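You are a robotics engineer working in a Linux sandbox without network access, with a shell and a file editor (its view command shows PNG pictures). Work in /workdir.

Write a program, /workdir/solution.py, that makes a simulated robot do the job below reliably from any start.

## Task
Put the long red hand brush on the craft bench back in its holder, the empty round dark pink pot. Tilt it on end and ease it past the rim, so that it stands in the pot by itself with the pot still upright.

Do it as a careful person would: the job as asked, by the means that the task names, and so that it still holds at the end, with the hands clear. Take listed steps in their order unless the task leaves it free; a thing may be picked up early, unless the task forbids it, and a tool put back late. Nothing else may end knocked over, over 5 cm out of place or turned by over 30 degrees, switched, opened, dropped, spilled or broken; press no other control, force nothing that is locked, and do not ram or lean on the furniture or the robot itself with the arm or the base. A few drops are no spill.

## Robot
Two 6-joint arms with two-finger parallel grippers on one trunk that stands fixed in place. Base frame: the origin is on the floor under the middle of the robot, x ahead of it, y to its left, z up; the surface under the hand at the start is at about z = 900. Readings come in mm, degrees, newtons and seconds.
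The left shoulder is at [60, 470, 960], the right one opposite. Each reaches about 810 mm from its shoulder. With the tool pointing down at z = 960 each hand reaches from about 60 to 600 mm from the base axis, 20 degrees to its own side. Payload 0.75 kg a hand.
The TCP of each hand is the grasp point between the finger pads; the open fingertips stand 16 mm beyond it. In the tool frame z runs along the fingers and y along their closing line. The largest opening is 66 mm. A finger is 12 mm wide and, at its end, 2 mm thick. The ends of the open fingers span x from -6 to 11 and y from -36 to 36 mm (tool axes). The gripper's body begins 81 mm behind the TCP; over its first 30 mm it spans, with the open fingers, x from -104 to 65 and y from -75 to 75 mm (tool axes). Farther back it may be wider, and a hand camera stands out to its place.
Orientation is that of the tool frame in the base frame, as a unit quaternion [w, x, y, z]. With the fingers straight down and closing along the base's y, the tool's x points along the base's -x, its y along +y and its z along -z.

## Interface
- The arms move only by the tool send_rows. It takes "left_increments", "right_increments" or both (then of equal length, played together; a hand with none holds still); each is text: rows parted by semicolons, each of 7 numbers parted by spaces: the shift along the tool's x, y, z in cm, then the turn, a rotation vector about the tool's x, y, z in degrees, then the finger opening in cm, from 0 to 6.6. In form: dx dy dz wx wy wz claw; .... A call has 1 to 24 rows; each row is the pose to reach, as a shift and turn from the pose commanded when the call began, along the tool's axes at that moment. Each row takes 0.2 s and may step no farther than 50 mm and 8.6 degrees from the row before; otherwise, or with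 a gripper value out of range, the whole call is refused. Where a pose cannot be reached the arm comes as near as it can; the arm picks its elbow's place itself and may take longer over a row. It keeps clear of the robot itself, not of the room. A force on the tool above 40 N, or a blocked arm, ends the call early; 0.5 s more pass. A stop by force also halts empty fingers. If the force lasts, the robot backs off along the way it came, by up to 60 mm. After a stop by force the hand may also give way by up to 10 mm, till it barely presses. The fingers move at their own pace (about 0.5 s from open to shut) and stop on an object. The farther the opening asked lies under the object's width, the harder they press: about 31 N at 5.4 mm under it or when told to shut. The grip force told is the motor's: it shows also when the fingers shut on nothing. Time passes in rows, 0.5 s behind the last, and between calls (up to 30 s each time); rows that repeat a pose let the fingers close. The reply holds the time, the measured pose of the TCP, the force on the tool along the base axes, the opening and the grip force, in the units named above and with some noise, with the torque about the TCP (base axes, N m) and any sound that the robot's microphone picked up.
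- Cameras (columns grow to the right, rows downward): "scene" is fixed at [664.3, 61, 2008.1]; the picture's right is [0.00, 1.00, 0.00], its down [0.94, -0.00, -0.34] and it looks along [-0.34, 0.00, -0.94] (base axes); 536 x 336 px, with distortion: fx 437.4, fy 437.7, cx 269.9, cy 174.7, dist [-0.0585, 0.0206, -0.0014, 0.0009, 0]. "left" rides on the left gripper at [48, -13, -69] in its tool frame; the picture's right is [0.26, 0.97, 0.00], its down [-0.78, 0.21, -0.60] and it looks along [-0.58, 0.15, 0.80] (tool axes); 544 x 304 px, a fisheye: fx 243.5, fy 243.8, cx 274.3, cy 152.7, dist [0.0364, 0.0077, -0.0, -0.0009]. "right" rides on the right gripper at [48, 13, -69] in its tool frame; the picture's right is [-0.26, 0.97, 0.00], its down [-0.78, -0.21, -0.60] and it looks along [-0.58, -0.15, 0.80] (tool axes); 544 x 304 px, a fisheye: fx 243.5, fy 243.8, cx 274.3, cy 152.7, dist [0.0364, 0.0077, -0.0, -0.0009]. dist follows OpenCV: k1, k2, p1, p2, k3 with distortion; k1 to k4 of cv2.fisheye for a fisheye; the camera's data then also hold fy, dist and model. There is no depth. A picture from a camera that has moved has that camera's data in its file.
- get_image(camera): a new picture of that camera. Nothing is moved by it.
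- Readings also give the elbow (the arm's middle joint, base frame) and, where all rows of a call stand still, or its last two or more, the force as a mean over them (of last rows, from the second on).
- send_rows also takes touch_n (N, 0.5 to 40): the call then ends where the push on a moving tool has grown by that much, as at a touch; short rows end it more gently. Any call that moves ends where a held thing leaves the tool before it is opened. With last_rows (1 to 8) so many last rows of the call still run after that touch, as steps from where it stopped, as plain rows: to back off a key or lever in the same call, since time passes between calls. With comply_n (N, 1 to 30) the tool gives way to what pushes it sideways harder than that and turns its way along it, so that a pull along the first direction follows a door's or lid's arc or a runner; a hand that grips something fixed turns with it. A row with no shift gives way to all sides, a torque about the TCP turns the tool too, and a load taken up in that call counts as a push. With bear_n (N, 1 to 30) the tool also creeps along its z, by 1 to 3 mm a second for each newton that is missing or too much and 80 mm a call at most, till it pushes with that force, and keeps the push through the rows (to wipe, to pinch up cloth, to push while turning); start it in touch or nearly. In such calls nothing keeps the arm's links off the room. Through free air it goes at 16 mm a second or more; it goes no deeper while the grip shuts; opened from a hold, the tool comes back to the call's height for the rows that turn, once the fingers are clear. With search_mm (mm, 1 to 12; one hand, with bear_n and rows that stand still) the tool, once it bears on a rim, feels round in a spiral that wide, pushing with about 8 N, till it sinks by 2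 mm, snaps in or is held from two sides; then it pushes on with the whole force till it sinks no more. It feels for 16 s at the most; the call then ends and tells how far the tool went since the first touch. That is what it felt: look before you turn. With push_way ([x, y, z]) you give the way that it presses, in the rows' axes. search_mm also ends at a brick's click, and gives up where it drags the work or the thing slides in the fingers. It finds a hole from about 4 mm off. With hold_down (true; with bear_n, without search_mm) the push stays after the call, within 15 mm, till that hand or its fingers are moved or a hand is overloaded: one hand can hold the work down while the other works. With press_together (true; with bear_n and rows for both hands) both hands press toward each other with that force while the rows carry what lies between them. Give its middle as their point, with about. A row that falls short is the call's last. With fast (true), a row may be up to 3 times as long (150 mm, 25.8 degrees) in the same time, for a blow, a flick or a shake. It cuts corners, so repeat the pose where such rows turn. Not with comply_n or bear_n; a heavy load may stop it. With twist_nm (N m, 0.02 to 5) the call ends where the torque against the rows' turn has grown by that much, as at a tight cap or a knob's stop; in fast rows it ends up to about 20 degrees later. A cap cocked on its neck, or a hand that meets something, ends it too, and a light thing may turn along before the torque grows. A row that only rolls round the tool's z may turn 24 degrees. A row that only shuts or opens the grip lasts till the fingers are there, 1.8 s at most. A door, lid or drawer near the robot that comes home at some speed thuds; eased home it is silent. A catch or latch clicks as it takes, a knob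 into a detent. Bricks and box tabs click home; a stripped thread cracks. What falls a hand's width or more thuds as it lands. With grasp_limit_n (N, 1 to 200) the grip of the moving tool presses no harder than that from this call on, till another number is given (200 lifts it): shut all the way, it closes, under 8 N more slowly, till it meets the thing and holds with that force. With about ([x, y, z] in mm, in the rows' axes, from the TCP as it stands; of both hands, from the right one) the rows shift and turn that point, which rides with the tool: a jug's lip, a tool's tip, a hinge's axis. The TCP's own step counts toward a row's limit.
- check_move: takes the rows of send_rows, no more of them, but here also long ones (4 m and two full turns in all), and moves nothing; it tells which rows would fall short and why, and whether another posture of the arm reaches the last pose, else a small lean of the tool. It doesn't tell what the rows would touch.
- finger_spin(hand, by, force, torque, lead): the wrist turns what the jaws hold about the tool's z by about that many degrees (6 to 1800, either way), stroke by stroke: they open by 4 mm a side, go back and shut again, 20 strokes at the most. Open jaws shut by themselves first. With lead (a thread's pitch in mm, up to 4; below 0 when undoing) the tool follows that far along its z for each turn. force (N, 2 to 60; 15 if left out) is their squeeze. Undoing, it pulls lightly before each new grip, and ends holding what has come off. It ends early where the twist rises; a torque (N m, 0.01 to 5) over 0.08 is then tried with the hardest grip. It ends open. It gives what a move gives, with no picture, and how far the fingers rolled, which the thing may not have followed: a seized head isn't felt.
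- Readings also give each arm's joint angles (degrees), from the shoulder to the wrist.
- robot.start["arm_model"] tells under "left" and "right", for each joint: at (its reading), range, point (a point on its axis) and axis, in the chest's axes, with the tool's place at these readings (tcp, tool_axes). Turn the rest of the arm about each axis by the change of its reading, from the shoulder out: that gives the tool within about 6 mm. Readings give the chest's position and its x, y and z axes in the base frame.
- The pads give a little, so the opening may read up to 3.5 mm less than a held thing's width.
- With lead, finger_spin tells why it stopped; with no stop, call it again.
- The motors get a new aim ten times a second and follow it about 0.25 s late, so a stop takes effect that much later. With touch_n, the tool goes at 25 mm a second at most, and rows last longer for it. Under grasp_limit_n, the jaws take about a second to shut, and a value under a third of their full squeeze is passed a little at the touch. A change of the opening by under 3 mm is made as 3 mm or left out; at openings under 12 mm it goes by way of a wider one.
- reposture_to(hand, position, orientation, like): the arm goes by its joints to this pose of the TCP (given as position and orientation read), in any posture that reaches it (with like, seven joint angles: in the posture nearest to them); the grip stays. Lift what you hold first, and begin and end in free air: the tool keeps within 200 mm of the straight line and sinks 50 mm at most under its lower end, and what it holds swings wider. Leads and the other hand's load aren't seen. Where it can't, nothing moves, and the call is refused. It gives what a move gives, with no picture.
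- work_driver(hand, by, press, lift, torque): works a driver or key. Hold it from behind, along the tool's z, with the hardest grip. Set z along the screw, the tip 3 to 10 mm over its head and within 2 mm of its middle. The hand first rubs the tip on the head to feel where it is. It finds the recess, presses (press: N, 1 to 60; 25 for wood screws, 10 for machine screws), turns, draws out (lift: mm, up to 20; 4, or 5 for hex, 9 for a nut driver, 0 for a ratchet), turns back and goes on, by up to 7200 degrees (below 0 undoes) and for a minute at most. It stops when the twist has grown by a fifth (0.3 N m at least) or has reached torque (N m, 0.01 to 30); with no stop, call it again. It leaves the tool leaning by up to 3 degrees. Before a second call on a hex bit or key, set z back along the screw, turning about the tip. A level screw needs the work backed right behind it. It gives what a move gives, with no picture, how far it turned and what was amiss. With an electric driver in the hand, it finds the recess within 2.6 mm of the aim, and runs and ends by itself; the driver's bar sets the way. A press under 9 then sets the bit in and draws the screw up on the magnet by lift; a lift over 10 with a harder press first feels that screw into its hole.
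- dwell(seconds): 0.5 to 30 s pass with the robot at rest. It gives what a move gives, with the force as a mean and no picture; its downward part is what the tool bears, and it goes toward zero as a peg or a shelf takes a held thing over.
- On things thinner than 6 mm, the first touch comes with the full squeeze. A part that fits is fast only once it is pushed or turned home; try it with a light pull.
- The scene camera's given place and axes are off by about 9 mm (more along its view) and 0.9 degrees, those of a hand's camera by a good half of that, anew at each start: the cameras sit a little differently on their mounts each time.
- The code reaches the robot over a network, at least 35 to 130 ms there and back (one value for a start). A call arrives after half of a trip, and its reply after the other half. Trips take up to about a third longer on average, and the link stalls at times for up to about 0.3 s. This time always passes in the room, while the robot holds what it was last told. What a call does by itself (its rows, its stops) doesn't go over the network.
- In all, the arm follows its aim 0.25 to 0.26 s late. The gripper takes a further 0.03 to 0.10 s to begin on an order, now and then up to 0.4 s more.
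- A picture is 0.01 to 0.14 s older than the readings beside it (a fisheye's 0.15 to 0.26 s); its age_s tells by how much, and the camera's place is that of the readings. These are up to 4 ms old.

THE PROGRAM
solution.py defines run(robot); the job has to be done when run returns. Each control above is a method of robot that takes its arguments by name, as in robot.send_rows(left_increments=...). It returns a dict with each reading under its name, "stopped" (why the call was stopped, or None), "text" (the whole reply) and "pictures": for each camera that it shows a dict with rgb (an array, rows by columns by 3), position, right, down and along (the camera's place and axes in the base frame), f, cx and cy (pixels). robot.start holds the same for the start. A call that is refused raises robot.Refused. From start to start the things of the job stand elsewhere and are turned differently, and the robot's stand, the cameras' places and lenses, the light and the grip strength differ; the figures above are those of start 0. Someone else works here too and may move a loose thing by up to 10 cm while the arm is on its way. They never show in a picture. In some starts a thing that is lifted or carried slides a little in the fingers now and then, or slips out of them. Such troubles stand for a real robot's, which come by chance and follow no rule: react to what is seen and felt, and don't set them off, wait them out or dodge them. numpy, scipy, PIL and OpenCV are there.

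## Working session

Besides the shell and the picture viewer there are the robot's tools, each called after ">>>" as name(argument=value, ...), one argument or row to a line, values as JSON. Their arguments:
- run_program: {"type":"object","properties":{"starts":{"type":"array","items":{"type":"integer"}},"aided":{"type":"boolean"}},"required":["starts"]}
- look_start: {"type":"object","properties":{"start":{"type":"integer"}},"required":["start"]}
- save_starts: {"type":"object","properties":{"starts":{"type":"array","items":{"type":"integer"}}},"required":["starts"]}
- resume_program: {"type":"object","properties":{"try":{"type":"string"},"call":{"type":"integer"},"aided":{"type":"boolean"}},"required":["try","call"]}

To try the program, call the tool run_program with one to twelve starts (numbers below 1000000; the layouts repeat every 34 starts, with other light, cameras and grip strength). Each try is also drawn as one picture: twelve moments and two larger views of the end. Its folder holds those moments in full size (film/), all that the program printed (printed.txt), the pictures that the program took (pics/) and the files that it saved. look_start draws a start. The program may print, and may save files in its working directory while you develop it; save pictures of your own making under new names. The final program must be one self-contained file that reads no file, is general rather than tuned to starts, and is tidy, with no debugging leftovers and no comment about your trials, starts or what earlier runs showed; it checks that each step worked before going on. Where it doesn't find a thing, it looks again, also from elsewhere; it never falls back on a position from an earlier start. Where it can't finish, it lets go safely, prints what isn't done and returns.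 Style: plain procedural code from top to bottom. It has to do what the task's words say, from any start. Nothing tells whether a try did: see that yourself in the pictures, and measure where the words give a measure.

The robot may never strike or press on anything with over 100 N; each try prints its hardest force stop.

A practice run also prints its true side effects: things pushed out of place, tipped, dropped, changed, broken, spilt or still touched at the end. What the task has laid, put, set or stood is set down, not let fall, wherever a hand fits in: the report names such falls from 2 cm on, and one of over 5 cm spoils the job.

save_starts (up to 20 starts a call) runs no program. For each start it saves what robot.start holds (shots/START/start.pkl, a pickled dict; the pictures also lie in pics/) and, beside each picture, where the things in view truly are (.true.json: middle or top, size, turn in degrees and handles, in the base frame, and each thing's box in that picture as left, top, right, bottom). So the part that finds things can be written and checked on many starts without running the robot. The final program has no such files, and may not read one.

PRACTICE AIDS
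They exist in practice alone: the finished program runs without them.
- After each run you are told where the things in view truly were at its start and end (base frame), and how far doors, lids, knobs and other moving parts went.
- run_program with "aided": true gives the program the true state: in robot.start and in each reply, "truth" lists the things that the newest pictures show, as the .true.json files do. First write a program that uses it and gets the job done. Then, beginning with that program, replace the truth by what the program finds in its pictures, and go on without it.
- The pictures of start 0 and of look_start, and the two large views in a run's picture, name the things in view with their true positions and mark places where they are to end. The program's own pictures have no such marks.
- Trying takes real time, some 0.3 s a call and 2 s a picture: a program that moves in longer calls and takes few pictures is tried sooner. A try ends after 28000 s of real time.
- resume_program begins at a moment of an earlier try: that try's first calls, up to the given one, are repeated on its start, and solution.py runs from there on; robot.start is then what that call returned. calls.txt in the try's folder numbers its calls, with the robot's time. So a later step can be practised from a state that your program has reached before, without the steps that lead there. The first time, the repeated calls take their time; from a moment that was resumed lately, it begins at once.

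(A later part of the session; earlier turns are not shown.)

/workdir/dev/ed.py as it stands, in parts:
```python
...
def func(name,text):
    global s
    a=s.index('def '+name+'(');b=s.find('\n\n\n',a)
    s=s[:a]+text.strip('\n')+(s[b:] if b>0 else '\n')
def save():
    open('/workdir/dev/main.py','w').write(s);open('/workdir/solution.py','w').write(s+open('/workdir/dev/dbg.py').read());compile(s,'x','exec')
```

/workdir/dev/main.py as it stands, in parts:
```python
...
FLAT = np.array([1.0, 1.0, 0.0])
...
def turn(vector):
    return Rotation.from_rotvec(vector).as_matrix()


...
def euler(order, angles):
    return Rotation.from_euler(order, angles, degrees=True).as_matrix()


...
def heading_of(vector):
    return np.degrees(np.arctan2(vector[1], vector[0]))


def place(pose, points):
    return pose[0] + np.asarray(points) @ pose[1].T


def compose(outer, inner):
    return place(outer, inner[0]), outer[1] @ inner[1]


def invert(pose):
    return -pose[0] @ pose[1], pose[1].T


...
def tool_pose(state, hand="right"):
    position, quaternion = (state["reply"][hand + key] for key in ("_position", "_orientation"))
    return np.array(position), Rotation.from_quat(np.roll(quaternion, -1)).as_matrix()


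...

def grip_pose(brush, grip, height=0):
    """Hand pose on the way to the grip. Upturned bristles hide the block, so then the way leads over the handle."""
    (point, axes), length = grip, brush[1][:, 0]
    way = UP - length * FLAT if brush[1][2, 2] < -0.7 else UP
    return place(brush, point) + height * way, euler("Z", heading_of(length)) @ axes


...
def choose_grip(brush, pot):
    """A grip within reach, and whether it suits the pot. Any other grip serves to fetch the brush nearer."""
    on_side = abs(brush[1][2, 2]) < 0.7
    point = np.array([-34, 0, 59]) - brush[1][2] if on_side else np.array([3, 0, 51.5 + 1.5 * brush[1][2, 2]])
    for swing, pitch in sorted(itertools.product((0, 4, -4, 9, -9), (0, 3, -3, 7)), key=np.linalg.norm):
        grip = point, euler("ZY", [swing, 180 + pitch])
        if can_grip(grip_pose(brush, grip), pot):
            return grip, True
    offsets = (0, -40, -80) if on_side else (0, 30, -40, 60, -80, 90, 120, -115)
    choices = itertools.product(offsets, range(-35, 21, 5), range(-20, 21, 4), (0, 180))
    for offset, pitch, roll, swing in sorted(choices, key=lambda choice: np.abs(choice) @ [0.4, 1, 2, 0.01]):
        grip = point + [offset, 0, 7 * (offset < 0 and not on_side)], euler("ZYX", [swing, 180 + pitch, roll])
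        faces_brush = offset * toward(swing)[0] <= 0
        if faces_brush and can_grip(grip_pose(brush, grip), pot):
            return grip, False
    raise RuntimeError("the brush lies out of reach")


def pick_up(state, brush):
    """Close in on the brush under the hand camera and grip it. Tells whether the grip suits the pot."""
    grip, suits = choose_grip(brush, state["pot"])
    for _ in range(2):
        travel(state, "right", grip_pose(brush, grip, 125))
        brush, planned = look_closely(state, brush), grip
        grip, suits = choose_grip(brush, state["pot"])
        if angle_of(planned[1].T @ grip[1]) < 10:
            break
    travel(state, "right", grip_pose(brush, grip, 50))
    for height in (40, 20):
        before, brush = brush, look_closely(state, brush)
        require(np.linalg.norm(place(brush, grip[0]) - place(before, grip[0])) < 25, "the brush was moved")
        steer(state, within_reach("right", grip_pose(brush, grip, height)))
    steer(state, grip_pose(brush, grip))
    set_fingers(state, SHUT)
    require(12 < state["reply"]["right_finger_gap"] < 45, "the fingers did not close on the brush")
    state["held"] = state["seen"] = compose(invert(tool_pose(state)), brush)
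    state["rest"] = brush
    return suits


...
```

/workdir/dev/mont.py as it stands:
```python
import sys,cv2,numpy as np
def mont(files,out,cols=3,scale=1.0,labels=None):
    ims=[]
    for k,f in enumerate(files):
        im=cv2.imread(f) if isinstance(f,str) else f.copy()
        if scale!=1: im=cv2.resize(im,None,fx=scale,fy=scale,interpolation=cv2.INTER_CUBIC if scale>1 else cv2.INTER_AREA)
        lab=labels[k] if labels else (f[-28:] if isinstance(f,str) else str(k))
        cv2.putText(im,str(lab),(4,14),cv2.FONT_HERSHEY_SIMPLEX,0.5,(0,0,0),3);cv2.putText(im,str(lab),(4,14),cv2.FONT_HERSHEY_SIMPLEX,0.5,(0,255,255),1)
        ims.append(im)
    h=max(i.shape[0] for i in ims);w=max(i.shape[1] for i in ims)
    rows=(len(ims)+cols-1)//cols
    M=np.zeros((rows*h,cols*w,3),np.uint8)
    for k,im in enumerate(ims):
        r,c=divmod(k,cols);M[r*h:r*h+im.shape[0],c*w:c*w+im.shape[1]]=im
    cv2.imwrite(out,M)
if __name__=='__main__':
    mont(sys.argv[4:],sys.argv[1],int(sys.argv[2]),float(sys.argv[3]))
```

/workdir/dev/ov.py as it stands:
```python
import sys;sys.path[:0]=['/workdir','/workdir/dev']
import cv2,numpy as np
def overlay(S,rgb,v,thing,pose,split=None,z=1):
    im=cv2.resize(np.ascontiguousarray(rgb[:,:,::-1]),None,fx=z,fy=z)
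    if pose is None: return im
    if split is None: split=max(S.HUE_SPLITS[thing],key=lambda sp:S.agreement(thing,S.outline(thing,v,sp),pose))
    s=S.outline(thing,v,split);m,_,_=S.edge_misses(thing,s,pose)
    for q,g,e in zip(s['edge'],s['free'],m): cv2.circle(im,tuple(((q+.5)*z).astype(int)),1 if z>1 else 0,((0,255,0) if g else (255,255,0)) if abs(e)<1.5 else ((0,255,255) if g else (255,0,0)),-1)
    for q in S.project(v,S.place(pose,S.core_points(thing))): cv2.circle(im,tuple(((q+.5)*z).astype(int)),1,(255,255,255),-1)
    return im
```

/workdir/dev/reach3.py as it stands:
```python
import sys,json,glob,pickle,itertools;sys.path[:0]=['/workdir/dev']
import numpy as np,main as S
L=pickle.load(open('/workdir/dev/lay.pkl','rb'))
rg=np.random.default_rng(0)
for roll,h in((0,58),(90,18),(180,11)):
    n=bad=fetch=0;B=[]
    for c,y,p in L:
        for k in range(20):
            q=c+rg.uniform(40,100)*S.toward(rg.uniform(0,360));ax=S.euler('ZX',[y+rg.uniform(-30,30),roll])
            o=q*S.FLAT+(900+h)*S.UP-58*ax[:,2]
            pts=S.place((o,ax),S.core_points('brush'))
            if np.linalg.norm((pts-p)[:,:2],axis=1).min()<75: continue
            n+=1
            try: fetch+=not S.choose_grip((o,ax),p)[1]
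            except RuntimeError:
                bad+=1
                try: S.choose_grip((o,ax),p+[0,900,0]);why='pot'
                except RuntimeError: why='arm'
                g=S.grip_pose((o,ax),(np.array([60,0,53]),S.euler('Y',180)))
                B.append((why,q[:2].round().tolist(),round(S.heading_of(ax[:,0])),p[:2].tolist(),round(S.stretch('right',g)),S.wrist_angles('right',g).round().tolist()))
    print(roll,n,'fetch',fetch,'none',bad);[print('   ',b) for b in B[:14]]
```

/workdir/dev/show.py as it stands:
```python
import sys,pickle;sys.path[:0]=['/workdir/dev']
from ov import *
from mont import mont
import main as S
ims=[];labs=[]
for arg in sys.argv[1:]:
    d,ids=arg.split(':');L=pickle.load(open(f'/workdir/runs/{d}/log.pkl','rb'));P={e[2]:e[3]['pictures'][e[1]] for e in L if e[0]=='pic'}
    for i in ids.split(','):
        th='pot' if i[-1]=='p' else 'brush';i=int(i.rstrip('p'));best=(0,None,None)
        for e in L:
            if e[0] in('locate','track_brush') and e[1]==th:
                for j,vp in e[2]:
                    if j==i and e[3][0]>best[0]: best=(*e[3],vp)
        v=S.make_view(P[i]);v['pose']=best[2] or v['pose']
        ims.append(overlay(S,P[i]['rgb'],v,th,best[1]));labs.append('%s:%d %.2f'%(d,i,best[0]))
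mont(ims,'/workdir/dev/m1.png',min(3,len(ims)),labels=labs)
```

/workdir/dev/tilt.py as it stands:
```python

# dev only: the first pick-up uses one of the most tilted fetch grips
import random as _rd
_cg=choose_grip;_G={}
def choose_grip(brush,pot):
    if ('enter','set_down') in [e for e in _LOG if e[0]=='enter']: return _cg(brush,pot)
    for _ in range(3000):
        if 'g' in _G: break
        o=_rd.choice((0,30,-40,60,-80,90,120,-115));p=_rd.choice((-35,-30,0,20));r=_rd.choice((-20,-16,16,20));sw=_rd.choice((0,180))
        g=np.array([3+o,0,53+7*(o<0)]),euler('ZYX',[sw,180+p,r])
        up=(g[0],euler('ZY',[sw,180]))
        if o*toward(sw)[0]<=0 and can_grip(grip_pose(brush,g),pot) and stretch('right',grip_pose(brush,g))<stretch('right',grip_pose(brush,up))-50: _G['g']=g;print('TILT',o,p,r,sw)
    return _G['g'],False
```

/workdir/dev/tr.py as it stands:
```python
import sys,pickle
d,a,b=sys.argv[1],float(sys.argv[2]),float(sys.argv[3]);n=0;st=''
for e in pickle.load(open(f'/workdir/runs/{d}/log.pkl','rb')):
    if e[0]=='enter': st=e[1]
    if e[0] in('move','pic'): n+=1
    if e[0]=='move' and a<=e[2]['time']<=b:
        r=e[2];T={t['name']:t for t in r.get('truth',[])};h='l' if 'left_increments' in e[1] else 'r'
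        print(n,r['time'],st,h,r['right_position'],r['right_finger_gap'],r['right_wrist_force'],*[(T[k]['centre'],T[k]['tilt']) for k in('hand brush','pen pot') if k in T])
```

>>> run_program(
  starts=[2,5,6,8,20,30,33,13],
  aided=true,
)

```text
start 2: the program ran to its end; ended at 218 s after 148 calls; force stops 0; side effects: none; picture: runs/018_start2/film.png
truly, at the start (base frame, mm): hand brush middle [545.0, -191.0, 939.0], turned -109.0 degrees; pen pot middle [450.0, 100.0, 955.0], turned 180.0 degrees; paint dauber middle [430.0, 300.0, 955.0], turned 180.0 degrees
truly, at the end (base frame, mm): hand brush middle [445.0, 103.0, 1046.0], turned 113.0 degrees; pen pot middle [450.0, 100.0, 955.0], turned 180.0 degrees; paint dauber middle [430.0, 300.0, 955.0], turned 180.0 degrees; blunt yellow pencil middle [643.0, 12.0, 903.0], turned -90.0 degrees; blunt green pencil middle [642.0, -18.0, 903.0], turned -90.0 degrees; wedding card middle [635.0, 380.0, 900.0], turned -89.0 degrees
truly, parts that move: shavings tray slides from 0 (shut) to 70 (open) mm: 0 at the start, 0 to 0 on the way, 0 at the end; sharpener crank turns from 0 (shut) to 360 (open) degrees: 0 at the start, 0 to 0 on the way, 0 at the end; embossing mill crank turns from 0 (shut) to 720 (open) degrees: 0 at the start, 0 to 0 on the way, 0 at the end; embossing mill bed slides from 0 (shut) to 220 (open) mm: 0 at the start, 0 to 0 on the way, 0 at the end; stamp drawer slides from 0 (shut) to 396 (open) mm: 0 at the start, 0 to 0 on the way, 0 at the end
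TILT -40 20 -20 0
Trouble: the brush slipped out of the fingers
Done: the brush stands in the pot.

start 5: the program ran to its end; ended at 185 s after 128 calls; force stops 0; side effects: none; picture: runs/018_start5/film.png
truly, at the start (base frame, mm): hand brush middle [417.0, -217.0, 939.0], turned -83.0 degrees; pen pot middle [500.0, 50.0, 955.0], turned -180.0 degrees; paint dauber middle [480.0, 250.0, 955.0], turned 180.0 degrees
truly, at the end (base frame, mm): hand brush middle [496.0, 45.0, 1046.0], turned -166.0 degrees; pen pot middle [500.0, 50.0, 955.0], turned -180.0 degrees; paint dauber middle [480.0, 250.0, 955.0], turned 180.0 degrees; blunt yellow pencil middle [693.0, -38.0, 903.0], turned -90.0 degrees; blunt green pencil middle [693.0, -68.0, 903.0], turned -90.0 degrees
truly, parts that move: stamp drawer slides from 0 (shut) to 396 (open) mm: 0 at the start, 0 to 0 on the way, 0 at the end; shavings tray slides from 0 (shut) to 70 (open) mm: 0 at the start, 0 to 0 on the way, 0 at the end; embossing mill bed slides from 0 (shut) to 220 (open) mm: 0 at the start, 0 to 0 on the way, 0 at the end; embossing mill crank turns from 0 (shut) to 720 (open) degrees: 0 at the start, 0 to 0 on the way, 0 at the end
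TILT 120 0 20 180
Done: the brush stands in the pot.

start 6: the program ran to its end; ended at 209 s after 129 calls; force stops 0; side effects: none; picture: runs/018_start6/film.png
truly, at the start (base frame, mm): hand brush middle [508.0, -346.0, 939.0], turned 79.0 degrees; pen pot middle [450.0, 100.0, 955.0], turned -180.0 degrees; paint dauber middle [430.0, 300.0, 955.0], turned 180.0 degrees
truly, at the end (base frame, mm): hand brush middle [452.0, 93.0, 1046.0], turned -52.0 degrees; pen pot middle [450.0, 100.0, 955.0], turned -180.0 degrees; paint dauber middle [430.0, 300.0, 955.0], turned 180.0 degrees; blunt yellow pencil middle [643.0, 12.0, 903.0], turned -90.0 degrees; blunt green pencil middle [643.0, -18.0, 903.0], turned -90.0 degrees; wedding card middle [635.0, 380.0, 900.0], turned -89.0 degrees
truly, parts that move: stamp drawer slides from 0 (shut) to 396 (open) mm: 0 at the start, 0 to 0 on the way, 0 at the end; shavings tray slides from 0 (shut) to 70 (open) mm: 0 at the start, 0 to 0 on the way, 0 at the end; sharpener crank turns from 0 (shut) to 360 (open) degrees: 0 at the start, 0 to 0 on the way, 0 at the end; embossing mill crank turns from 0 (shut) to 720 (open) degrees: 0 at the start, 0 to 0 on the way, 0 at the end; embossing mill bed slides from 0 (shut) to 220 (open) mm: 0 at the start, 0 to 0 on the way, 0 at the end
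TILT 120 20 -20 180
Done: the brush stands in the pot.

start 8: the program ran to its end; ended at 177 s after 126 calls; force stops 0; side effects: none; picture: runs/018_start8/film.png
truly, at the start (base frame, mm): hand brush middle [511.0, -216.0, 939.0], turned 94.0 degrees; pen pot middle [450.0, 50.0, 955.0], turned 180.0 degrees; paint dauber middle [430.0, 250.0, 955.0], turned 180.0 degrees
truly, at the end (base frame, mm): hand brush middle [445.0, 44.0, 1046.0], turned -165.0 degrees; pen pot middle [450.0, 50.0, 955.0], turned -180.0 degrees; paint dauber middle [430.0, 250.0, 955.0], turned 180.0 degrees; blunt yellow pencil middle [642.0, -38.0, 903.0], turned -90.0 degrees; blunt green pencil middle [642.0, -68.0, 903.0], turned -90.0 degrees
truly, parts that move: embossing mill bed slides from 0 (shut) to 220 (open) mm: 0 at the start, 0 to 0 on the way, 0 at the end; shavings tray slides from 0 (shut) to 70 (open) mm: 0 at the start, 0 to 0 on the way, 0 at the end; stamp drawer slides from 0 (shut) to 396 (open) mm: 0 at the start, 0 to 0 on the way, 0 at the end; embossing mill crank turns from 0 (shut) to 720 (open) degrees: 0 at the start, 0 to 0 on the way, 0 at the end; sharpener crank turns from 0 (shut) to 360 (open) degrees: 0 at the start, 0 to 0 on the way, 0 at the end
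TILT 30 20 -16 180
Done: the brush stands in the pot.

start 20: the program ran to its end; ended at 136 s after 76 calls; force stops 0; side effects: none; picture: runs/018_start20/film.png
truly, at the start (base frame, mm): hand brush middle [356.0, -167.0, 939.0], turned 95.0 degrees; pen pot middle [450.0, 100.0, 955.0], turned 180.0 degrees; paint dauber middle [430.0, 300.0, 955.0], turned 180.0 degrees
truly, at the end (base frame, mm): hand brush middle [356.0, -167.0, 939.0], turned 95.0 degrees; pen pot middle [450.0, 100.0, 955.0], turned 180.0 degrees; paint dauber middle [430.0, 300.0, 955.0], turned 180.0 degrees; invoice card middle [650.0, -260.0, 900.0], turned -90.0 degrees; blunt green pencil middle [642.0, -18.0, 903.0], turned -90.0 degrees; blunt yellow pencil middle [643.0, 12.0, 903.0], turned -90.0 degrees; parcel label middle [650.0, -430.0, 900.0], turned -90.0 degrees; stamp drawer middle [531.0, -300.0, 696.0], slid to 0.0 (shut 0.0, open 396.0); wedding card middle [635.0, 380.0, 900.0], turned -89.0 degrees
truly, parts that move: stamp drawer slides from 0 (shut) to 396 (open) mm: 0 at the start, 0 to 0 on the way, 0 at the end
TILT -40 -35 20 0
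Trouble: the brush is not under the hand
Trouble: the brush is not under the hand
Trouble: the brush is not under the hand
Trouble: the brush is not under the hand
Trouble: the brush is not under the hand
Trouble: the brush is not under the hand
Trouble: the brush is not under the hand
Trouble: the brush is not under the hand
Not done: the brush does not stand in the pot.

start 30: the program ran to its end; ended at 69 s after 49 calls; force stops 0; side effects: none; picture: runs/018_start30/film.png
truly, at the start (base frame, mm): hand brush middle [464.0, -224.0, 939.0], turned 154.0 degrees; pen pot middle [450.0, 100.0, 955.0], turned -180.0 degrees; paint dauber middle [430.0, 300.0, 955.0], turned 180.0 degrees
truly, at the end (base frame, mm): hand brush middle [464.0, -224.0, 939.0], turned 154.0 degrees; pen pot middle [450.0, 100.0, 955.0], turned -180.0 degrees; invoice card middle [650.0, -260.0, 900.0], turned -90.0 degrees; parcel label middle [650.0, -430.0, 900.0], turned -90.0 degrees; blunt green pencil middle [643.0, -18.0, 903.0], turned -90.0 degrees; paint dauber middle [430.0, 300.0, 955.0], turned 180.0 degrees; blunt yellow pencil middle [643.0, 12.0, 903.0], turned -90.0 degrees; stamp drawer middle [531.0, -300.0, 696.0], slid to 0.0 (shut 0.0, open 396.0); shavings tray middle [871.0, -90.0, 923.0], slid to 0.0 (shut 0.0, open 70.0); wedding card middle [635.0, 380.0, 900.0], turned -89.0 degrees
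truly, parts that move: stamp drawer slides from 0 (shut) to 396 (open) mm: 0 at the start, 0 to 0 on the way, 0 at the end; shavings tray slides from 0 (shut) to 70 (open) mm: 0 at the start, 0 to 0 on the way, 0 at the end; sharpener crank turns from 0 (shut) to 360 (open) degrees: 0 at the start, 0 to 0 on the way, 0 at the end
TILT -40 0 20 0
Trouble: the brush is not under the hand
Trouble: the brush is not under the hand
Trouble: the brush is not under the hand
Trouble: the brush is not under the hand
Trouble: the brush is not under the hand
Trouble: the brush is not under the hand
Trouble: the brush is not under the hand
Trouble: the brush is not under the hand
Not done: the brush does not stand in the pot.

start 33: the program ran to its end; ended at 192 s after 131 calls; force stops 0; side effects: none; picture: runs/018_start33/film.png
truly, at the start (base frame, mm): hand brush middle [534.0, -118.0, 939.0], turned -178.0 degrees; pen pot middle [450.0, 100.0, 955.0], turned -180.0 degrees; paint dauber middle [430.0, 300.0, 955.0], turned 180.0 degrees; wedding card middle [635.0, 380.0, 900.0], turned -89.0 degrees; box of staples middle [455.0, -710.0, 831.0], turned -89.0 degrees; parcel label middle [650.0, -430.0, 900.0], turned -90.0 degrees
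truly, at the end (base frame, mm): hand brush middle [442.0, 94.0, 1046.0], turned -145.0 degrees; pen pot middle [450.0, 100.0, 955.0], turned -180.0 degrees; paint dauber middle [430.0, 300.0, 955.0], turned 180.0 degrees; blunt yellow pencil middle [643.0, 12.0, 903.0], turned -90.0 degrees; blunt green pencil middle [643.0, -18.0, 903.0], turned -90.0 degrees; wedding card middle [635.0, 380.0, 900.0], turned -89.0 degrees
truly, parts that move: embossing mill crank turns from 0 (shut) to 720 (open) degrees: 0 at the start, 0 to 0 on the way, 0 at the end; embossing mill bed slides from 0 (shut) to 220 (open) mm: 0 at the start, 0 to 0 on the way, 0 at the end; stamp drawer slides from 0 (shut) to 396 (open) mm: 0 at the start, 0 to 0 on the way, 0 at the end; shavings tray slides from 0 (shut) to 70 (open) mm: 0 at the start, 0 to 0 on the way, 0 at the end; sharpener crank turns from 0 (shut) to 360 (open) degrees: 0 at the start, 0 to 0 on the way, 0 at the end
TILT 0 -30 -20 180
Done: the brush stands in the pot.

start 13: the program ran to its end; ended at 218 s after 140 calls; force stops 0; side effects: none; picture: runs/018_start13/film.png
truly, at the start (base frame, mm): hand brush middle [520.0, -252.0, 939.0], turned 97.0 degrees; pen pot middle [450.0, 100.0, 955.0], turned -180.0 degrees; paint dauber middle [430.0, 300.0, 955.0], turned 180.0 degrees; wedding card middle [635.0, 380.0, 900.0], turned -89.0 degrees; box of staples middle [455.0, -710.0, 831.0], turned -89.0 degrees; parcel label middle [650.0, -430.0, 900.0], turned -90.0 degrees
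truly, at the end (base frame, mm): hand brush middle [453.0, 92.0, 1046.0], turned -39.0 degrees; pen pot middle [450.0, 100.0, 955.0], turned 180.0 degrees; paint dauber middle [430.0, 300.0, 955.0], turned 180.0 degrees; blunt yellow pencil middle [643.0, 12.0, 903.0], turned -90.0 degrees; blunt green pencil middle [643.0, -18.0, 903.0], turned -90.0 degrees; wedding card middle [635.0, 380.0, 900.0], turned -89.0 degrees
truly, parts that move: stamp drawer slides from 0 (shut) to 396 (open) mm: 0 at the start, 0 to 0 on the way, 0 at the end; shavings tray slides from 0 (shut) to 70 (open) mm: 0 at the start, 0 to 0 on the way, 0 at the end; sharpener crank turns from 0 (shut) to 360 (open) degrees: 0 at the start, 0 to 0 on the way, 0 at the end; embossing mill bed slides from 0 (shut) to 220 (open) mm: 0 at the start, 0 to 0 on the way, 0 at the end; embossing mill crank turns from 0 (shut) to 720 (open) degrees: 0 at the start, 0 to 0 on the way, 0 at the end
TILT -115 -35 16 0
Done: the brush stands in the pot.
```

```bash
cd /workdir; python dev/show.py 018_start20:2 018_start30:2 018_start2:2; for s in 2 6 13; do echo == $s; grep -E 'PRINT|choose_grip|> (set_down|turn_on_end|let_go|check_hold)|< (search|sink)|track' runs/018_start$s/trace.txt | head -24 | cut -c1-110; done
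```

```text
== 2
   0.8 < search  [438, 86, 900][0, 0, -1]
   0.8 < search  [542, -206, 904][-108, -1, 0]
   0.8 PRINT TILT -40 20 -20 0
   6.6 < track_brush  0.94 [552, -200, 900][-109, 0, 0]
  11.5 < track_brush  0.81 [552, -198, 900][-109, -1, 0]
  18.0 < track_brush  0.71 [551, -197, 901][-109, -1, 0]
  33.4 > set_down
  33.4 > check_hold
  33.4 < track_brush  0.23 [-51, -12, 41][179, 23, 162]
  49.1 < sink  True
  49.1 > let_go
  57.7 < search  [469, -342, 922][-131, -1, 89]
  57.7 < choose_grip  [-34, -1, 59][180, 0, 180] True
  61.3 < track_brush  0.64 [478, -337, 929][-132, 3, 91]
  61.3 < choose_grip  [-34, -1, 59][180, 0, 180] True
  65.3 < track_brush  0.67 [481, -331, 926][-132, 1, 89]
  70.6 < track_brush  0.65 [482, -330, 926][-132, 0, 90]
  82.7 > turn_on_end
  84.8 PRINT Trouble: the brush slipped out of the fingers
  84.8 > let_go
  91.6 < search  [439, 87, 900][0, -1, -1]
  91.6 < search  [425, -297, 969][-129, 0, -180]
  91.6 < choose_grip  [3, 0, 50][180, 0, 180] True
  95.0 < track_brush  0.27 [432, -293, 969][-130, -2, -180]
== 6
   0.8 < search  [447, 96, 898][0, 0, 0]
   0.8 < search  [510, -350, 899][80, 0, 0]
   0.8 PRINT TILT 120 20 -20 180
   7.4 < track_brush  0.81 [498, -347, 893][77, 2, 1]
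  10.6 < track_brush  0.55 [502, -346, 893][77, 1, 0]
  14.4 < track_brush  0.46 [503, -346, 895][77, 2, 0]
  25.8 > set_down
  25.8 > check_hold
  25.8 < track_brush  0.29 [-130, -19, 27][-1, -9, -162]
  38.4 < sink  True
  38.4 > let_go
  48.4 < search  [434, -285, 969][70, 0, -180]
  48.4 < choose_grip  [3, 0, 50][180, 0, 180] True
  58.3 < track_brush  0.30 [434, -290, 965][68, 0, -180]
  58.3 < choose_grip  [-34, 1, 59][180, 0, 180] True
  61.4 < track_brush  0.67 [486, -318, 924][71, 4, -91]
  67.7 < track_brush  0.55 [485, -319, 925][71, 5, -91]
  79.5 > turn_on_end
  89.1 > check_hold
  89.1 < track_brush  0.28 [-37, -61, 2][179, -8, 87]
 105.3 < track_brush  0.34 [417, 115, 1195][-74, 84, -21]
 105.3 < track_brush  0.34 [416, 115, 1196][-75, 84, -22]
 122.3 < track_brush  0.28 [428, 124, 1173][143, 89, -164]
 122.3 < track_brush  0.34 [428, 125, 1175][130, 88, -176]
== 13
   1.0 < search  [461, 117, 900][0, 0, -1]
   1.0 < search  [531, -233, 897][96, 0, 0]
   1.0 PRINT TILT -115 -35 16 0
   6.9 < track_brush  0.37 [513, -241, 893][100, 1, 1]
  10.3 < track_brush  0.52 [511, -258, 892][100, 1, 2]
  16.1 < track_brush  0.44 [513, -258, 894][100, 1, 0]
  28.4 > set_down
  28.4 > check_hold
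  28.4 < track_brush  0.06 [-38, 31, 99][170, -41, -162]
  40.9 < sink  False
  40.9 > let_go
  50.5 < search  [536, -250, 918][104, 0, -90]
  50.5 < choose_grip  [-34, 1, 59][180, 0, 180] True
  55.7 < track_brush  0.51 [519, -258, 928][107, 2, -94]
  55.7 < choose_grip  [-34, 1, 59][180, 0, 180] True
  59.3 < track_brush  0.53 [519, -267, 927][107, 1, -96]
  63.2 < track_brush  0.50 [521, -276, 932][107, -1, -96]
  78.1 > turn_on_end
  85.5 > check_hold
  85.5 < track_brush  0.35 [-37, -57, 1][178, -7, 89]
 101.6 < track_brush  0.26 [426, 135, 1194][55, 87, 109]
 101.6 < track_brush  0.26 [425, 135, 1194][55, 87, 109]
 118.8 < track_brush  0.27 [424, 124, 1183][104, 89, 158]
 118.8 < track_brush  0.25 [424, 125, 1181][114, 89, 169]
```

View /workdir/dev/m1.png

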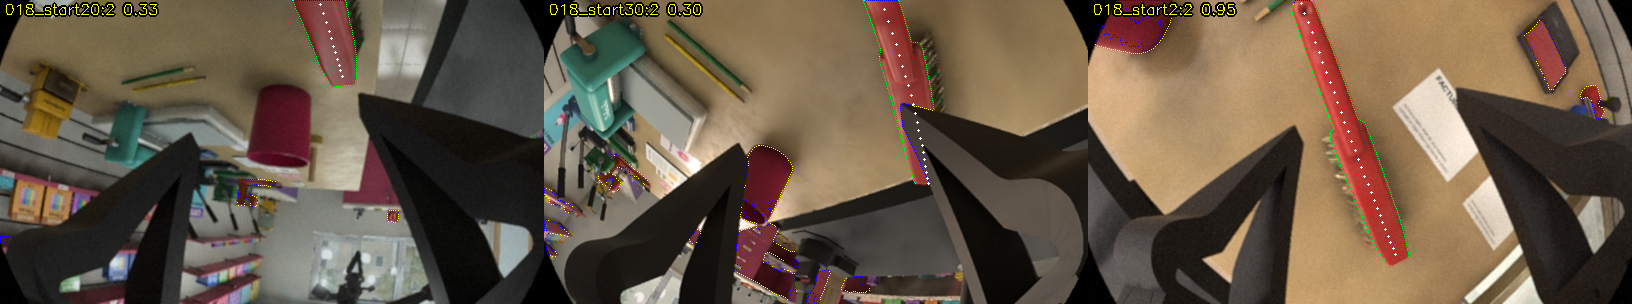

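```bash
cd /workdir; python dev/tr.py 018_start2 24 58 | cut -c1-135; echo; python dev/tr.py 018_start6 19 48 | cut -c1-135; echo; python dev/tr.py 018_start13 21 50 | cut -c1-135
```

```text
17 25.1 pick_up r [566.0, -159.2, 965.1] 65.9 [3.1, 1.4, 6.0] ([545.0, -191.0, 939.0], 0) ([450.0, 100.0, 955.0], 0)
18 26.0 pick_up r [564.6, -160.9, 958.7] 65.9 [2.8, 0.4, 5.9] ([545.0, -191.0, 939.0], 0) ([450.0, 100.0, 955.0], 0)
19 26.8 pick_up r [561.4, -160.0, 956.5] 65.9 [-16.5, -11.1, -3.0] ([545.0, -191.0, 939.0], 0) ([450.0, 100.0, 955.0], 0)
20 27.6 pick_up r [561.4, -160.4, 956.5] 65.9 [-13.8, -7.5, -3.5] ([545.0, -191.0, 939.0], 0) ([450.0, 100.0, 955.0], 0)
21 29.2 pick_up r [562.3, -160.4, 957.2] 21.5 [-10.9, -7.8, -0.4] ([550.0, -194.0, 939.0], 18) ([450.0, 100.0, 955.0], 0)
22 30.6 pick_up r [562.0, -161.2, 969.9] 21.5 [-11.3, -6.5, -8.0] ([550.0, -195.0, 952.0], 17) ([450.0, 100.0, 955.0], 0)
23 31.6 pick_up r [563.2, -161.2, 974.2] 21.5 [8.1, 3.7, -3.8] ([551.0, -194.0, 957.0], 17) ([450.0, 100.0, 955.0], 0)
24 32.6 pick_up r [563.5, -161.0, 975.4] 21.5 [8.1, 3.6, -5.9] ([552.0, -194.0, 958.0], 17) ([450.0, 100.0, 955.0], 0)
25 33.4 pick_up r [562.1, -158.6, 983.5] 21.5 [6.9, 3.6, -8.2] ([551.0, -192.0, 966.0], 18) ([450.0, 100.0, 955.0], 0)
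27 36.3 check_hold r [469.6, -265.5, 999.0] 21.5 [14.5, 7.9, 0.0] ([458.0, -299.0, 982.0], 16) ([450.0, 100.0, 955.0], 0)
28 37.5 check_hold r [463.3, -269.9, 983.5] 21.5 [14.8, 7.8, -1.1] ([452.0, -303.0, 965.0], 17) ([450.0, 100.0, 955.0], 0)
29 38.4 check_hold r [463.7, -270.1, 984.0] 21.5 [-2.6, -1.3, -8.8] ([452.0, -303.0, 965.0], 17) ([450.0, 100.0, 955.0], 0)
30 39.2 check_hold r [465.8, -269.8, 987.1] 21.5 [-7.1, -2.9, -7.9] ([455.0, -303.0, 969.0], 18) ([450.0, 100.0, 955.0], 0)
31 40.0 check_hold r [467.1, -270.1, 989.4] 21.5 [-13.1, -7.2, -6.0] ([456.0, -303.0, 971.0], 18) ([450.0, 100.0, 955.0], 0)
32 40.8 sink r [467.9, -269.0, 986.4] 21.5 [-0.7, 0.1, 3.8] ([457.0, -302.0, 968.0], 18) ([450.0, 100.0, 955.0], 0)
33 41.6 sink r [467.1, -268.9, 980.9] 21.5 [-2.2, -3.0, -0.3] ([456.0, -302.0, 963.0], 17) ([450.0, 100.0, 955.0], 0)
34 42.4 sink r [465.4, -269.0, 975.9] 21.5 [0.5, 0.0, 5.3] ([454.0, -302.0, 958.0], 17) ([450.0, 100.0, 955.0], 0)
35 43.2 sink r [465.7, -268.8, 970.2] 21.5 [1.3, -0.2, 4.4] ([454.0, -302.0, 952.0], 17) ([450.0, 100.0, 955.0], 0)
36 44.0 sink r [465.8, -268.4, 964.0] 21.5 [0.7, 1.0, 5.9] ([455.0, -302.0, 946.0], 17) ([450.0, 100.0, 955.0], 0)
37 44.8 sink r [466.4, -268.8, 959.0] 21.5 [0.6, 1.0, 4.6] ([455.0, -302.0, 941.0], 17) ([450.0, 100.0, 955.0], 0)
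38 45.6 sink r [467.6, -268.1, 956.3] 21.5 [0.4, 0.6, 8.7] ([456.0, -302.0, 939.0], 18) ([450.0, 100.0, 955.0], 0)
39 46.4 sink r [468.7, -267.0, 954.9] 21.7 [6.5, 3.8, 12.5] ([457.0, -301.0, 939.0], 18) ([450.0, 100.0, 955.0], 0)
40 47.2 sink r [467.2, -265.5, 954.1] 21.5 [-2.7, 1.1, 11.4] ([455.0, -299.0, 938.0], 18) ([450.0, 100.0, 955.0], 0)
41 48.0 sink r [466.9, -265.3, 953.9] 21.5 [-6.0, 1.5, 14.0] ([454.0, -299.0, 938.0], 18) ([450.0, 100.0, 955.0], 0)
42 49.1 sink r [466.8, -265.1, 953.8] 21.5 [-8.2, -0.8, 4.7] ([454.0, -299.0, 938.0], 18) ([450.0, 100.0, 955.0], 0)
43 50.3 let_go r [466.4, -266.8, 948.7] 31.7 [1.1, 3.8, 4.8] ([455.0, -304.0, 931.0], 46) ([450.0, 100.0, 955.0], 0)
44 51.7 let_go r [466.5, -267.6, 948.5] 65.7 [-0.4, 1.2, 5.1] ([443.0, -296.0, 920.0], 96) ([450.0, 100.0, 955.0], 0)
45 55.5 let_go r [412.8, -295.9, 1028.5] 65.7 [11.6, 6.8, 0.6] ([444.0, -297.0, 918.0], 90) ([450.0, 100.0, 955.0], 0)
46 57.7 let_go r [410.3, -296.7, 1085.8] 65.7 [-1.3, 1.1, -7.7] ([444.0, -297.0, 918.0], 90) ([450.0, 100.0, 955.0], 0)

12 20.1 pick_up r [530.3, -225.1, 944.7] 65.9 [3.7, 1.4, 6.7] ([508.0, -346.0, 939.0], 0) ([450.0, 100.0, 955.0], 0)
13 21.5 pick_up r [530.6, -225.4, 943.3] 35.1 [4.6, 1.8, 6.9] ([490.0, -342.0, 939.0], 0) ([450.0, 100.0, 955.0], 0)
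14 22.9 pick_up r [526.1, -226.9, 947.6] 35.1 [-7.1, -3.0, -9.2] ([488.0, -344.0, 939.0], 2) ([450.0, 100.0, 955.0], 0)
15 24.1 pick_up r [531.4, -226.2, 960.5] 35.1 [-1.4, -1.0, -11.1] ([497.0, -342.0, 940.0], 7) ([450.0, 100.0, 955.0], 0)
16 24.9 pick_up r [531.2, -225.0, 969.8] 34.7 [7.7, 3.7, -5.6] ([500.0, -339.0, 941.0], 12) ([450.0, 100.0, 955.0], 0)
17 25.8 pick_up r [531.5, -224.8, 970.4] 34.7 [3.4, 2.7, -7.7] ([501.0, -339.0, 941.0], 12) ([450.0, 100.0, 955.0], 0)
19 28.4 check_hold r [481.8, -177.5, 981.0] 33.1 [-15.0, -12.4, -6.4] ([484.0, -289.0, 941.0], 21) ([450.0, 100.0, 955.0], 0)
20 29.9 check_hold r [485.9, -173.1, 974.3] 33.1 [0.2, -0.1, 5.5] ([486.0, -287.0, 941.0], 20) ([450.0, 100.0, 955.0], 0)
21 30.9 check_hold r [483.1, -174.4, 968.2] 32.8 [0.0, 1.7, 5.6] ([481.0, -290.0, 940.0], 18) ([450.0, 100.0, 955.0], 0)
22 31.7 check_hold r [482.9, -175.4, 966.3] 32.8 [3.5, 3.5, 7.4] ([479.0, -291.0, 938.0], 18) ([450.0, 100.0, 955.0], 0)
23 32.5 sink r [483.6, -175.5, 962.1] 32.8 [1.7, 4.1, 8.1] ([480.0, -292.0, 937.0], 18) ([450.0, 100.0, 955.0], 0)
24 33.3 sink r [483.9, -175.1, 957.4] 32.8 [3.2, 4.3, 9.4] ([479.0, -292.0, 936.0], 17) ([450.0, 100.0, 955.0], 0)
25 34.1 sink r [483.0, -175.4, 951.6] 32.8 [1.7, 4.1, 8.4] ([476.0, -293.0, 936.0], 16) ([450.0, 100.0, 955.0], 0)
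26 35.0 sink r [483.8, -175.2, 946.4] 32.8 [2.9, 5.1, 9.4] ([476.0, -294.0, 937.0], 16) ([450.0, 100.0, 955.0], 0)
27 35.8 sink r [484.4, -175.2, 942.7] 32.8 [2.7, 5.5, 10.4] ([474.0, -294.0, 939.0], 16) ([450.0, 100.0, 955.0], 0)
28 36.6 sink r [484.8, -175.4, 942.7] 32.8 [0.6, 2.4, 12.4] ([473.0, -294.0, 939.0], 16) ([450.0, 100.0, 955.0], 0)
29 37.4 sink r [484.7, -175.2, 942.5] 32.8 [-3.2, -0.9, 16.4] ([473.0, -294.0, 939.0], 16) ([450.0, 100.0, 955.0], 0)
30 38.4 sink r [484.7, -175.2, 942.4] 32.8 [-3.6, -1.0, 6.5] ([473.0, -294.0, 939.0], 16) ([450.0, 100.0, 955.0], 0)
31 40.4 let_go r [485.2, -178.1, 937.0] 42.5 [-7.4, -3.4, 2.1] ([453.0, -295.0, 927.0], 54) ([450.0, 100.0, 955.0], 0)
32 42.6 let_go r [485.1, -178.0, 936.9] 65.9 [2.2, 2.5, 1.0] ([448.0, -293.0, 918.0], 90) ([450.0, 100.0, 955.0], 0)
33 46.2 let_go r [443.4, -190.8, 1011.7] 65.9 [14.6, 11.3, 2.3] ([448.0, -293.0, 918.0], 90) ([450.0, 100.0, 955.0], 0)

16 21.4 pick_up r [531.4, -366.9, 975.2] 66.1 [-7.6, 0.8, -0.3] ([520.0, -252.0, 939.0], 0) ([450.0, 100.0, 955.0], 0)
17 22.6 pick_up r [531.7, -366.8, 959.7] 66.1 [3.4, -0.2, 7.3] ([520.0, -252.0, 939.0], 0) ([450.0, 100.0, 955.0], 0)
18 23.4 pick_up r [530.4, -367.6, 956.2] 66.1 [2.8, 0.2, 6.7] ([520.0, -252.0, 939.0], 0) ([450.0, 100.0, 955.0], 0)
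19 25.0 pick_up r [530.0, -368.1, 953.2] 19.1 [0.8, -0.6, 3.5] ([533.0, -252.0, 940.0], 9) ([450.0, 100.0, 955.0], 0)
20 26.4 pick_up r [527.5, -368.0, 960.0] 19.1 [-4.4, 0.6, -9.5] ([532.0, -252.0, 943.0], 7) ([450.0, 100.0, 955.0], 0)
21 27.6 pick_up r [530.7, -368.5, 972.1] 19.1 [0.6, 0.1, -12.0] ([537.0, -254.0, 950.0], 9) ([450.0, 100.0, 955.0], 0)
22 28.4 pick_up r [530.4, -368.4, 979.2] 19.1 [-0.1, -0.6, -11.9] ([538.0, -254.0, 954.0], 11) ([450.0, 100.0, 955.0], 0)
24 30.5 check_hold r [495.8, -408.7, 981.4] 19.1 [17.4, -1.8, -2.1] ([508.0, -296.0, 954.0], 11) ([450.0, 100.0, 955.0], 0)
25 31.3 check_hold r [491.2, -411.0, 978.8] 19.1 [19.0, -2.3, -0.7] ([503.0, -298.0, 952.0], 11) ([450.0, 100.0, 955.0], 0)
26 32.1 check_hold r [491.9, -411.4, 979.1] 19.1 [15.9, -1.9, -0.5] ([505.0, -299.0, 952.0], 12) ([450.0, 100.0, 955.0], 0)
27 32.9 sink r [493.1, -412.0, 977.4] 19.1 [13.5, -2.3, 2.2] ([507.0, -299.0, 952.0], 12) ([450.0, 100.0, 955.0], 0)
28 33.7 sink r [493.1, -412.2, 977.0] 19.1 [1.2, -2.2, 2.4] ([507.0, -300.0, 952.0], 12) ([450.0, 100.0, 955.0], 0)
29 34.5 sink r [493.3, -412.1, 974.6] 19.1 [-6.8, 0.9, 1.4] ([507.0, -299.0, 950.0], 11) ([450.0, 100.0, 955.0], 0)
30 35.3 sink r [493.5, -410.5, 971.7] 19.1 [2.0, -1.4, 6.6] ([506.0, -297.0, 949.0], 11) ([450.0, 100.0, 955.0], 0)
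31 36.1 sink r [492.5, -411.0, 965.4] 19.1 [1.1, -1.9, 6.6] ([505.0, -297.0, 945.0], 10) ([450.0, 100.0, 955.0], 0)
32 36.9 sink r [493.5, -411.4, 958.4] 19.1 [1.8, -2.6, 5.8] ([505.0, -297.0, 942.0], 9) ([450.0, 100.0, 955.0], 0)
33 37.7 sink r [492.8, -410.5, 954.4] 19.1 [3.2, -2.6, 6.8] ([505.0, -296.0, 940.0], 9) ([450.0, 100.0, 955.0], 0)
34 38.5 sink r [494.1, -410.7, 951.7] 19.1 [2.8, -2.1, 9.6] ([506.0, -296.0, 939.0], 10) ([450.0, 100.0, 955.0], 0)
35 39.3 sink r [492.5, -411.1, 944.4] 19.1 [-0.9, -2.0, 6.2] ([503.0, -296.0, 940.0], 11) ([450.0, 100.0, 955.0], 0)
36 40.1 sink r [492.5, -411.9, 938.7] 18.9 [2.8, -3.2, 9.7] ([501.0, -296.0, 940.0], 13) ([450.0, 100.0, 955.0], 0)
37 40.9 sink r [492.5, -410.9, 933.2] 18.9 [2.1, -2.7, 10.2] ([500.0, -295.0, 940.0], 15) ([450.0, 100.0, 955.0], 0)
38 42.7 let_go r [491.4, -410.4, 928.8] 28.6 [-4.6, 0.6, 2.2] ([486.0, -278.0, 918.0], 90) ([450.0, 100.0, 955.0], 0)
39 44.1 let_go r [491.2, -409.9, 927.4] 65.5 [1.1, -1.8, 2.6] ([486.0, -278.0, 918.0], 90) ([450.0, 100.0, 955.0], 0)
40 48.3 let_go r [463.6, -489.0, 1003.6] 65.5 [0.0, 1.1, -9.0] ([486.0, -278.0, 918.0], 90) ([450.0, 100.0, 955.0], 0)
```

```bash
cd /workdir; python - <<'E'
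import sys;sys.path.insert(0,'dev');from ed import *
func('grip_pose','''
def grip_pose(brush, grip, distance=0):
    """Hand pose on the way to the grip. Upturned bristles hide the block, so then the way leads over the handle."""
    length, on_back = brush[1][:, 0], brush[1][2, 2] < -0.7
    axes = euler("Z", heading_of(length)) @ grip[1]
    return place(brush, grip[0]) - distance * (axes[:, 2] + on_back * length * FLAT), axes


def squared(held):
    """The brush's pose in the hand once the flat finger pads have turned its sides parallel to themselves."""
    side = held[1][:, np.abs(held[1][1]).argmax()]
    return compose((np.zeros(3), turn(np.cross(side, [0, np.sign(side[1]), 0]))), held)
''')
rep('euler("ZYX", [swing, 180 + pitch, roll])','euler("ZXY", [swing, roll, 180 + pitch])')
rep('state["seen"] = compose(invert(tool_pose(state)), brush)\n    state["rest"]','state["seen"] = squared(compose(invert(tool_pose(state)), brush))\n    state["rest"]')
rep('''    for height in (40, 20):
        before''','''    for distance in (40, 20):
        before''')
rep('grip_pose(brush, grip, height)))','grip_pose(brush, grip, distance)))')
save()
E
python dev/reach3.py | grep fetch
sed -i "s/euler('ZYX',\[sw,180+p,r\])/euler('ZXY',[sw,r,180+p])/" dev/tilt.py
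cat dev/main.py dev/dbg.py dev/tilt.py > solution.py
```

```text
0 655 fetch 90 none 0
90 654 fetch 75 none 15
180 664 fetch 110 none 10
```

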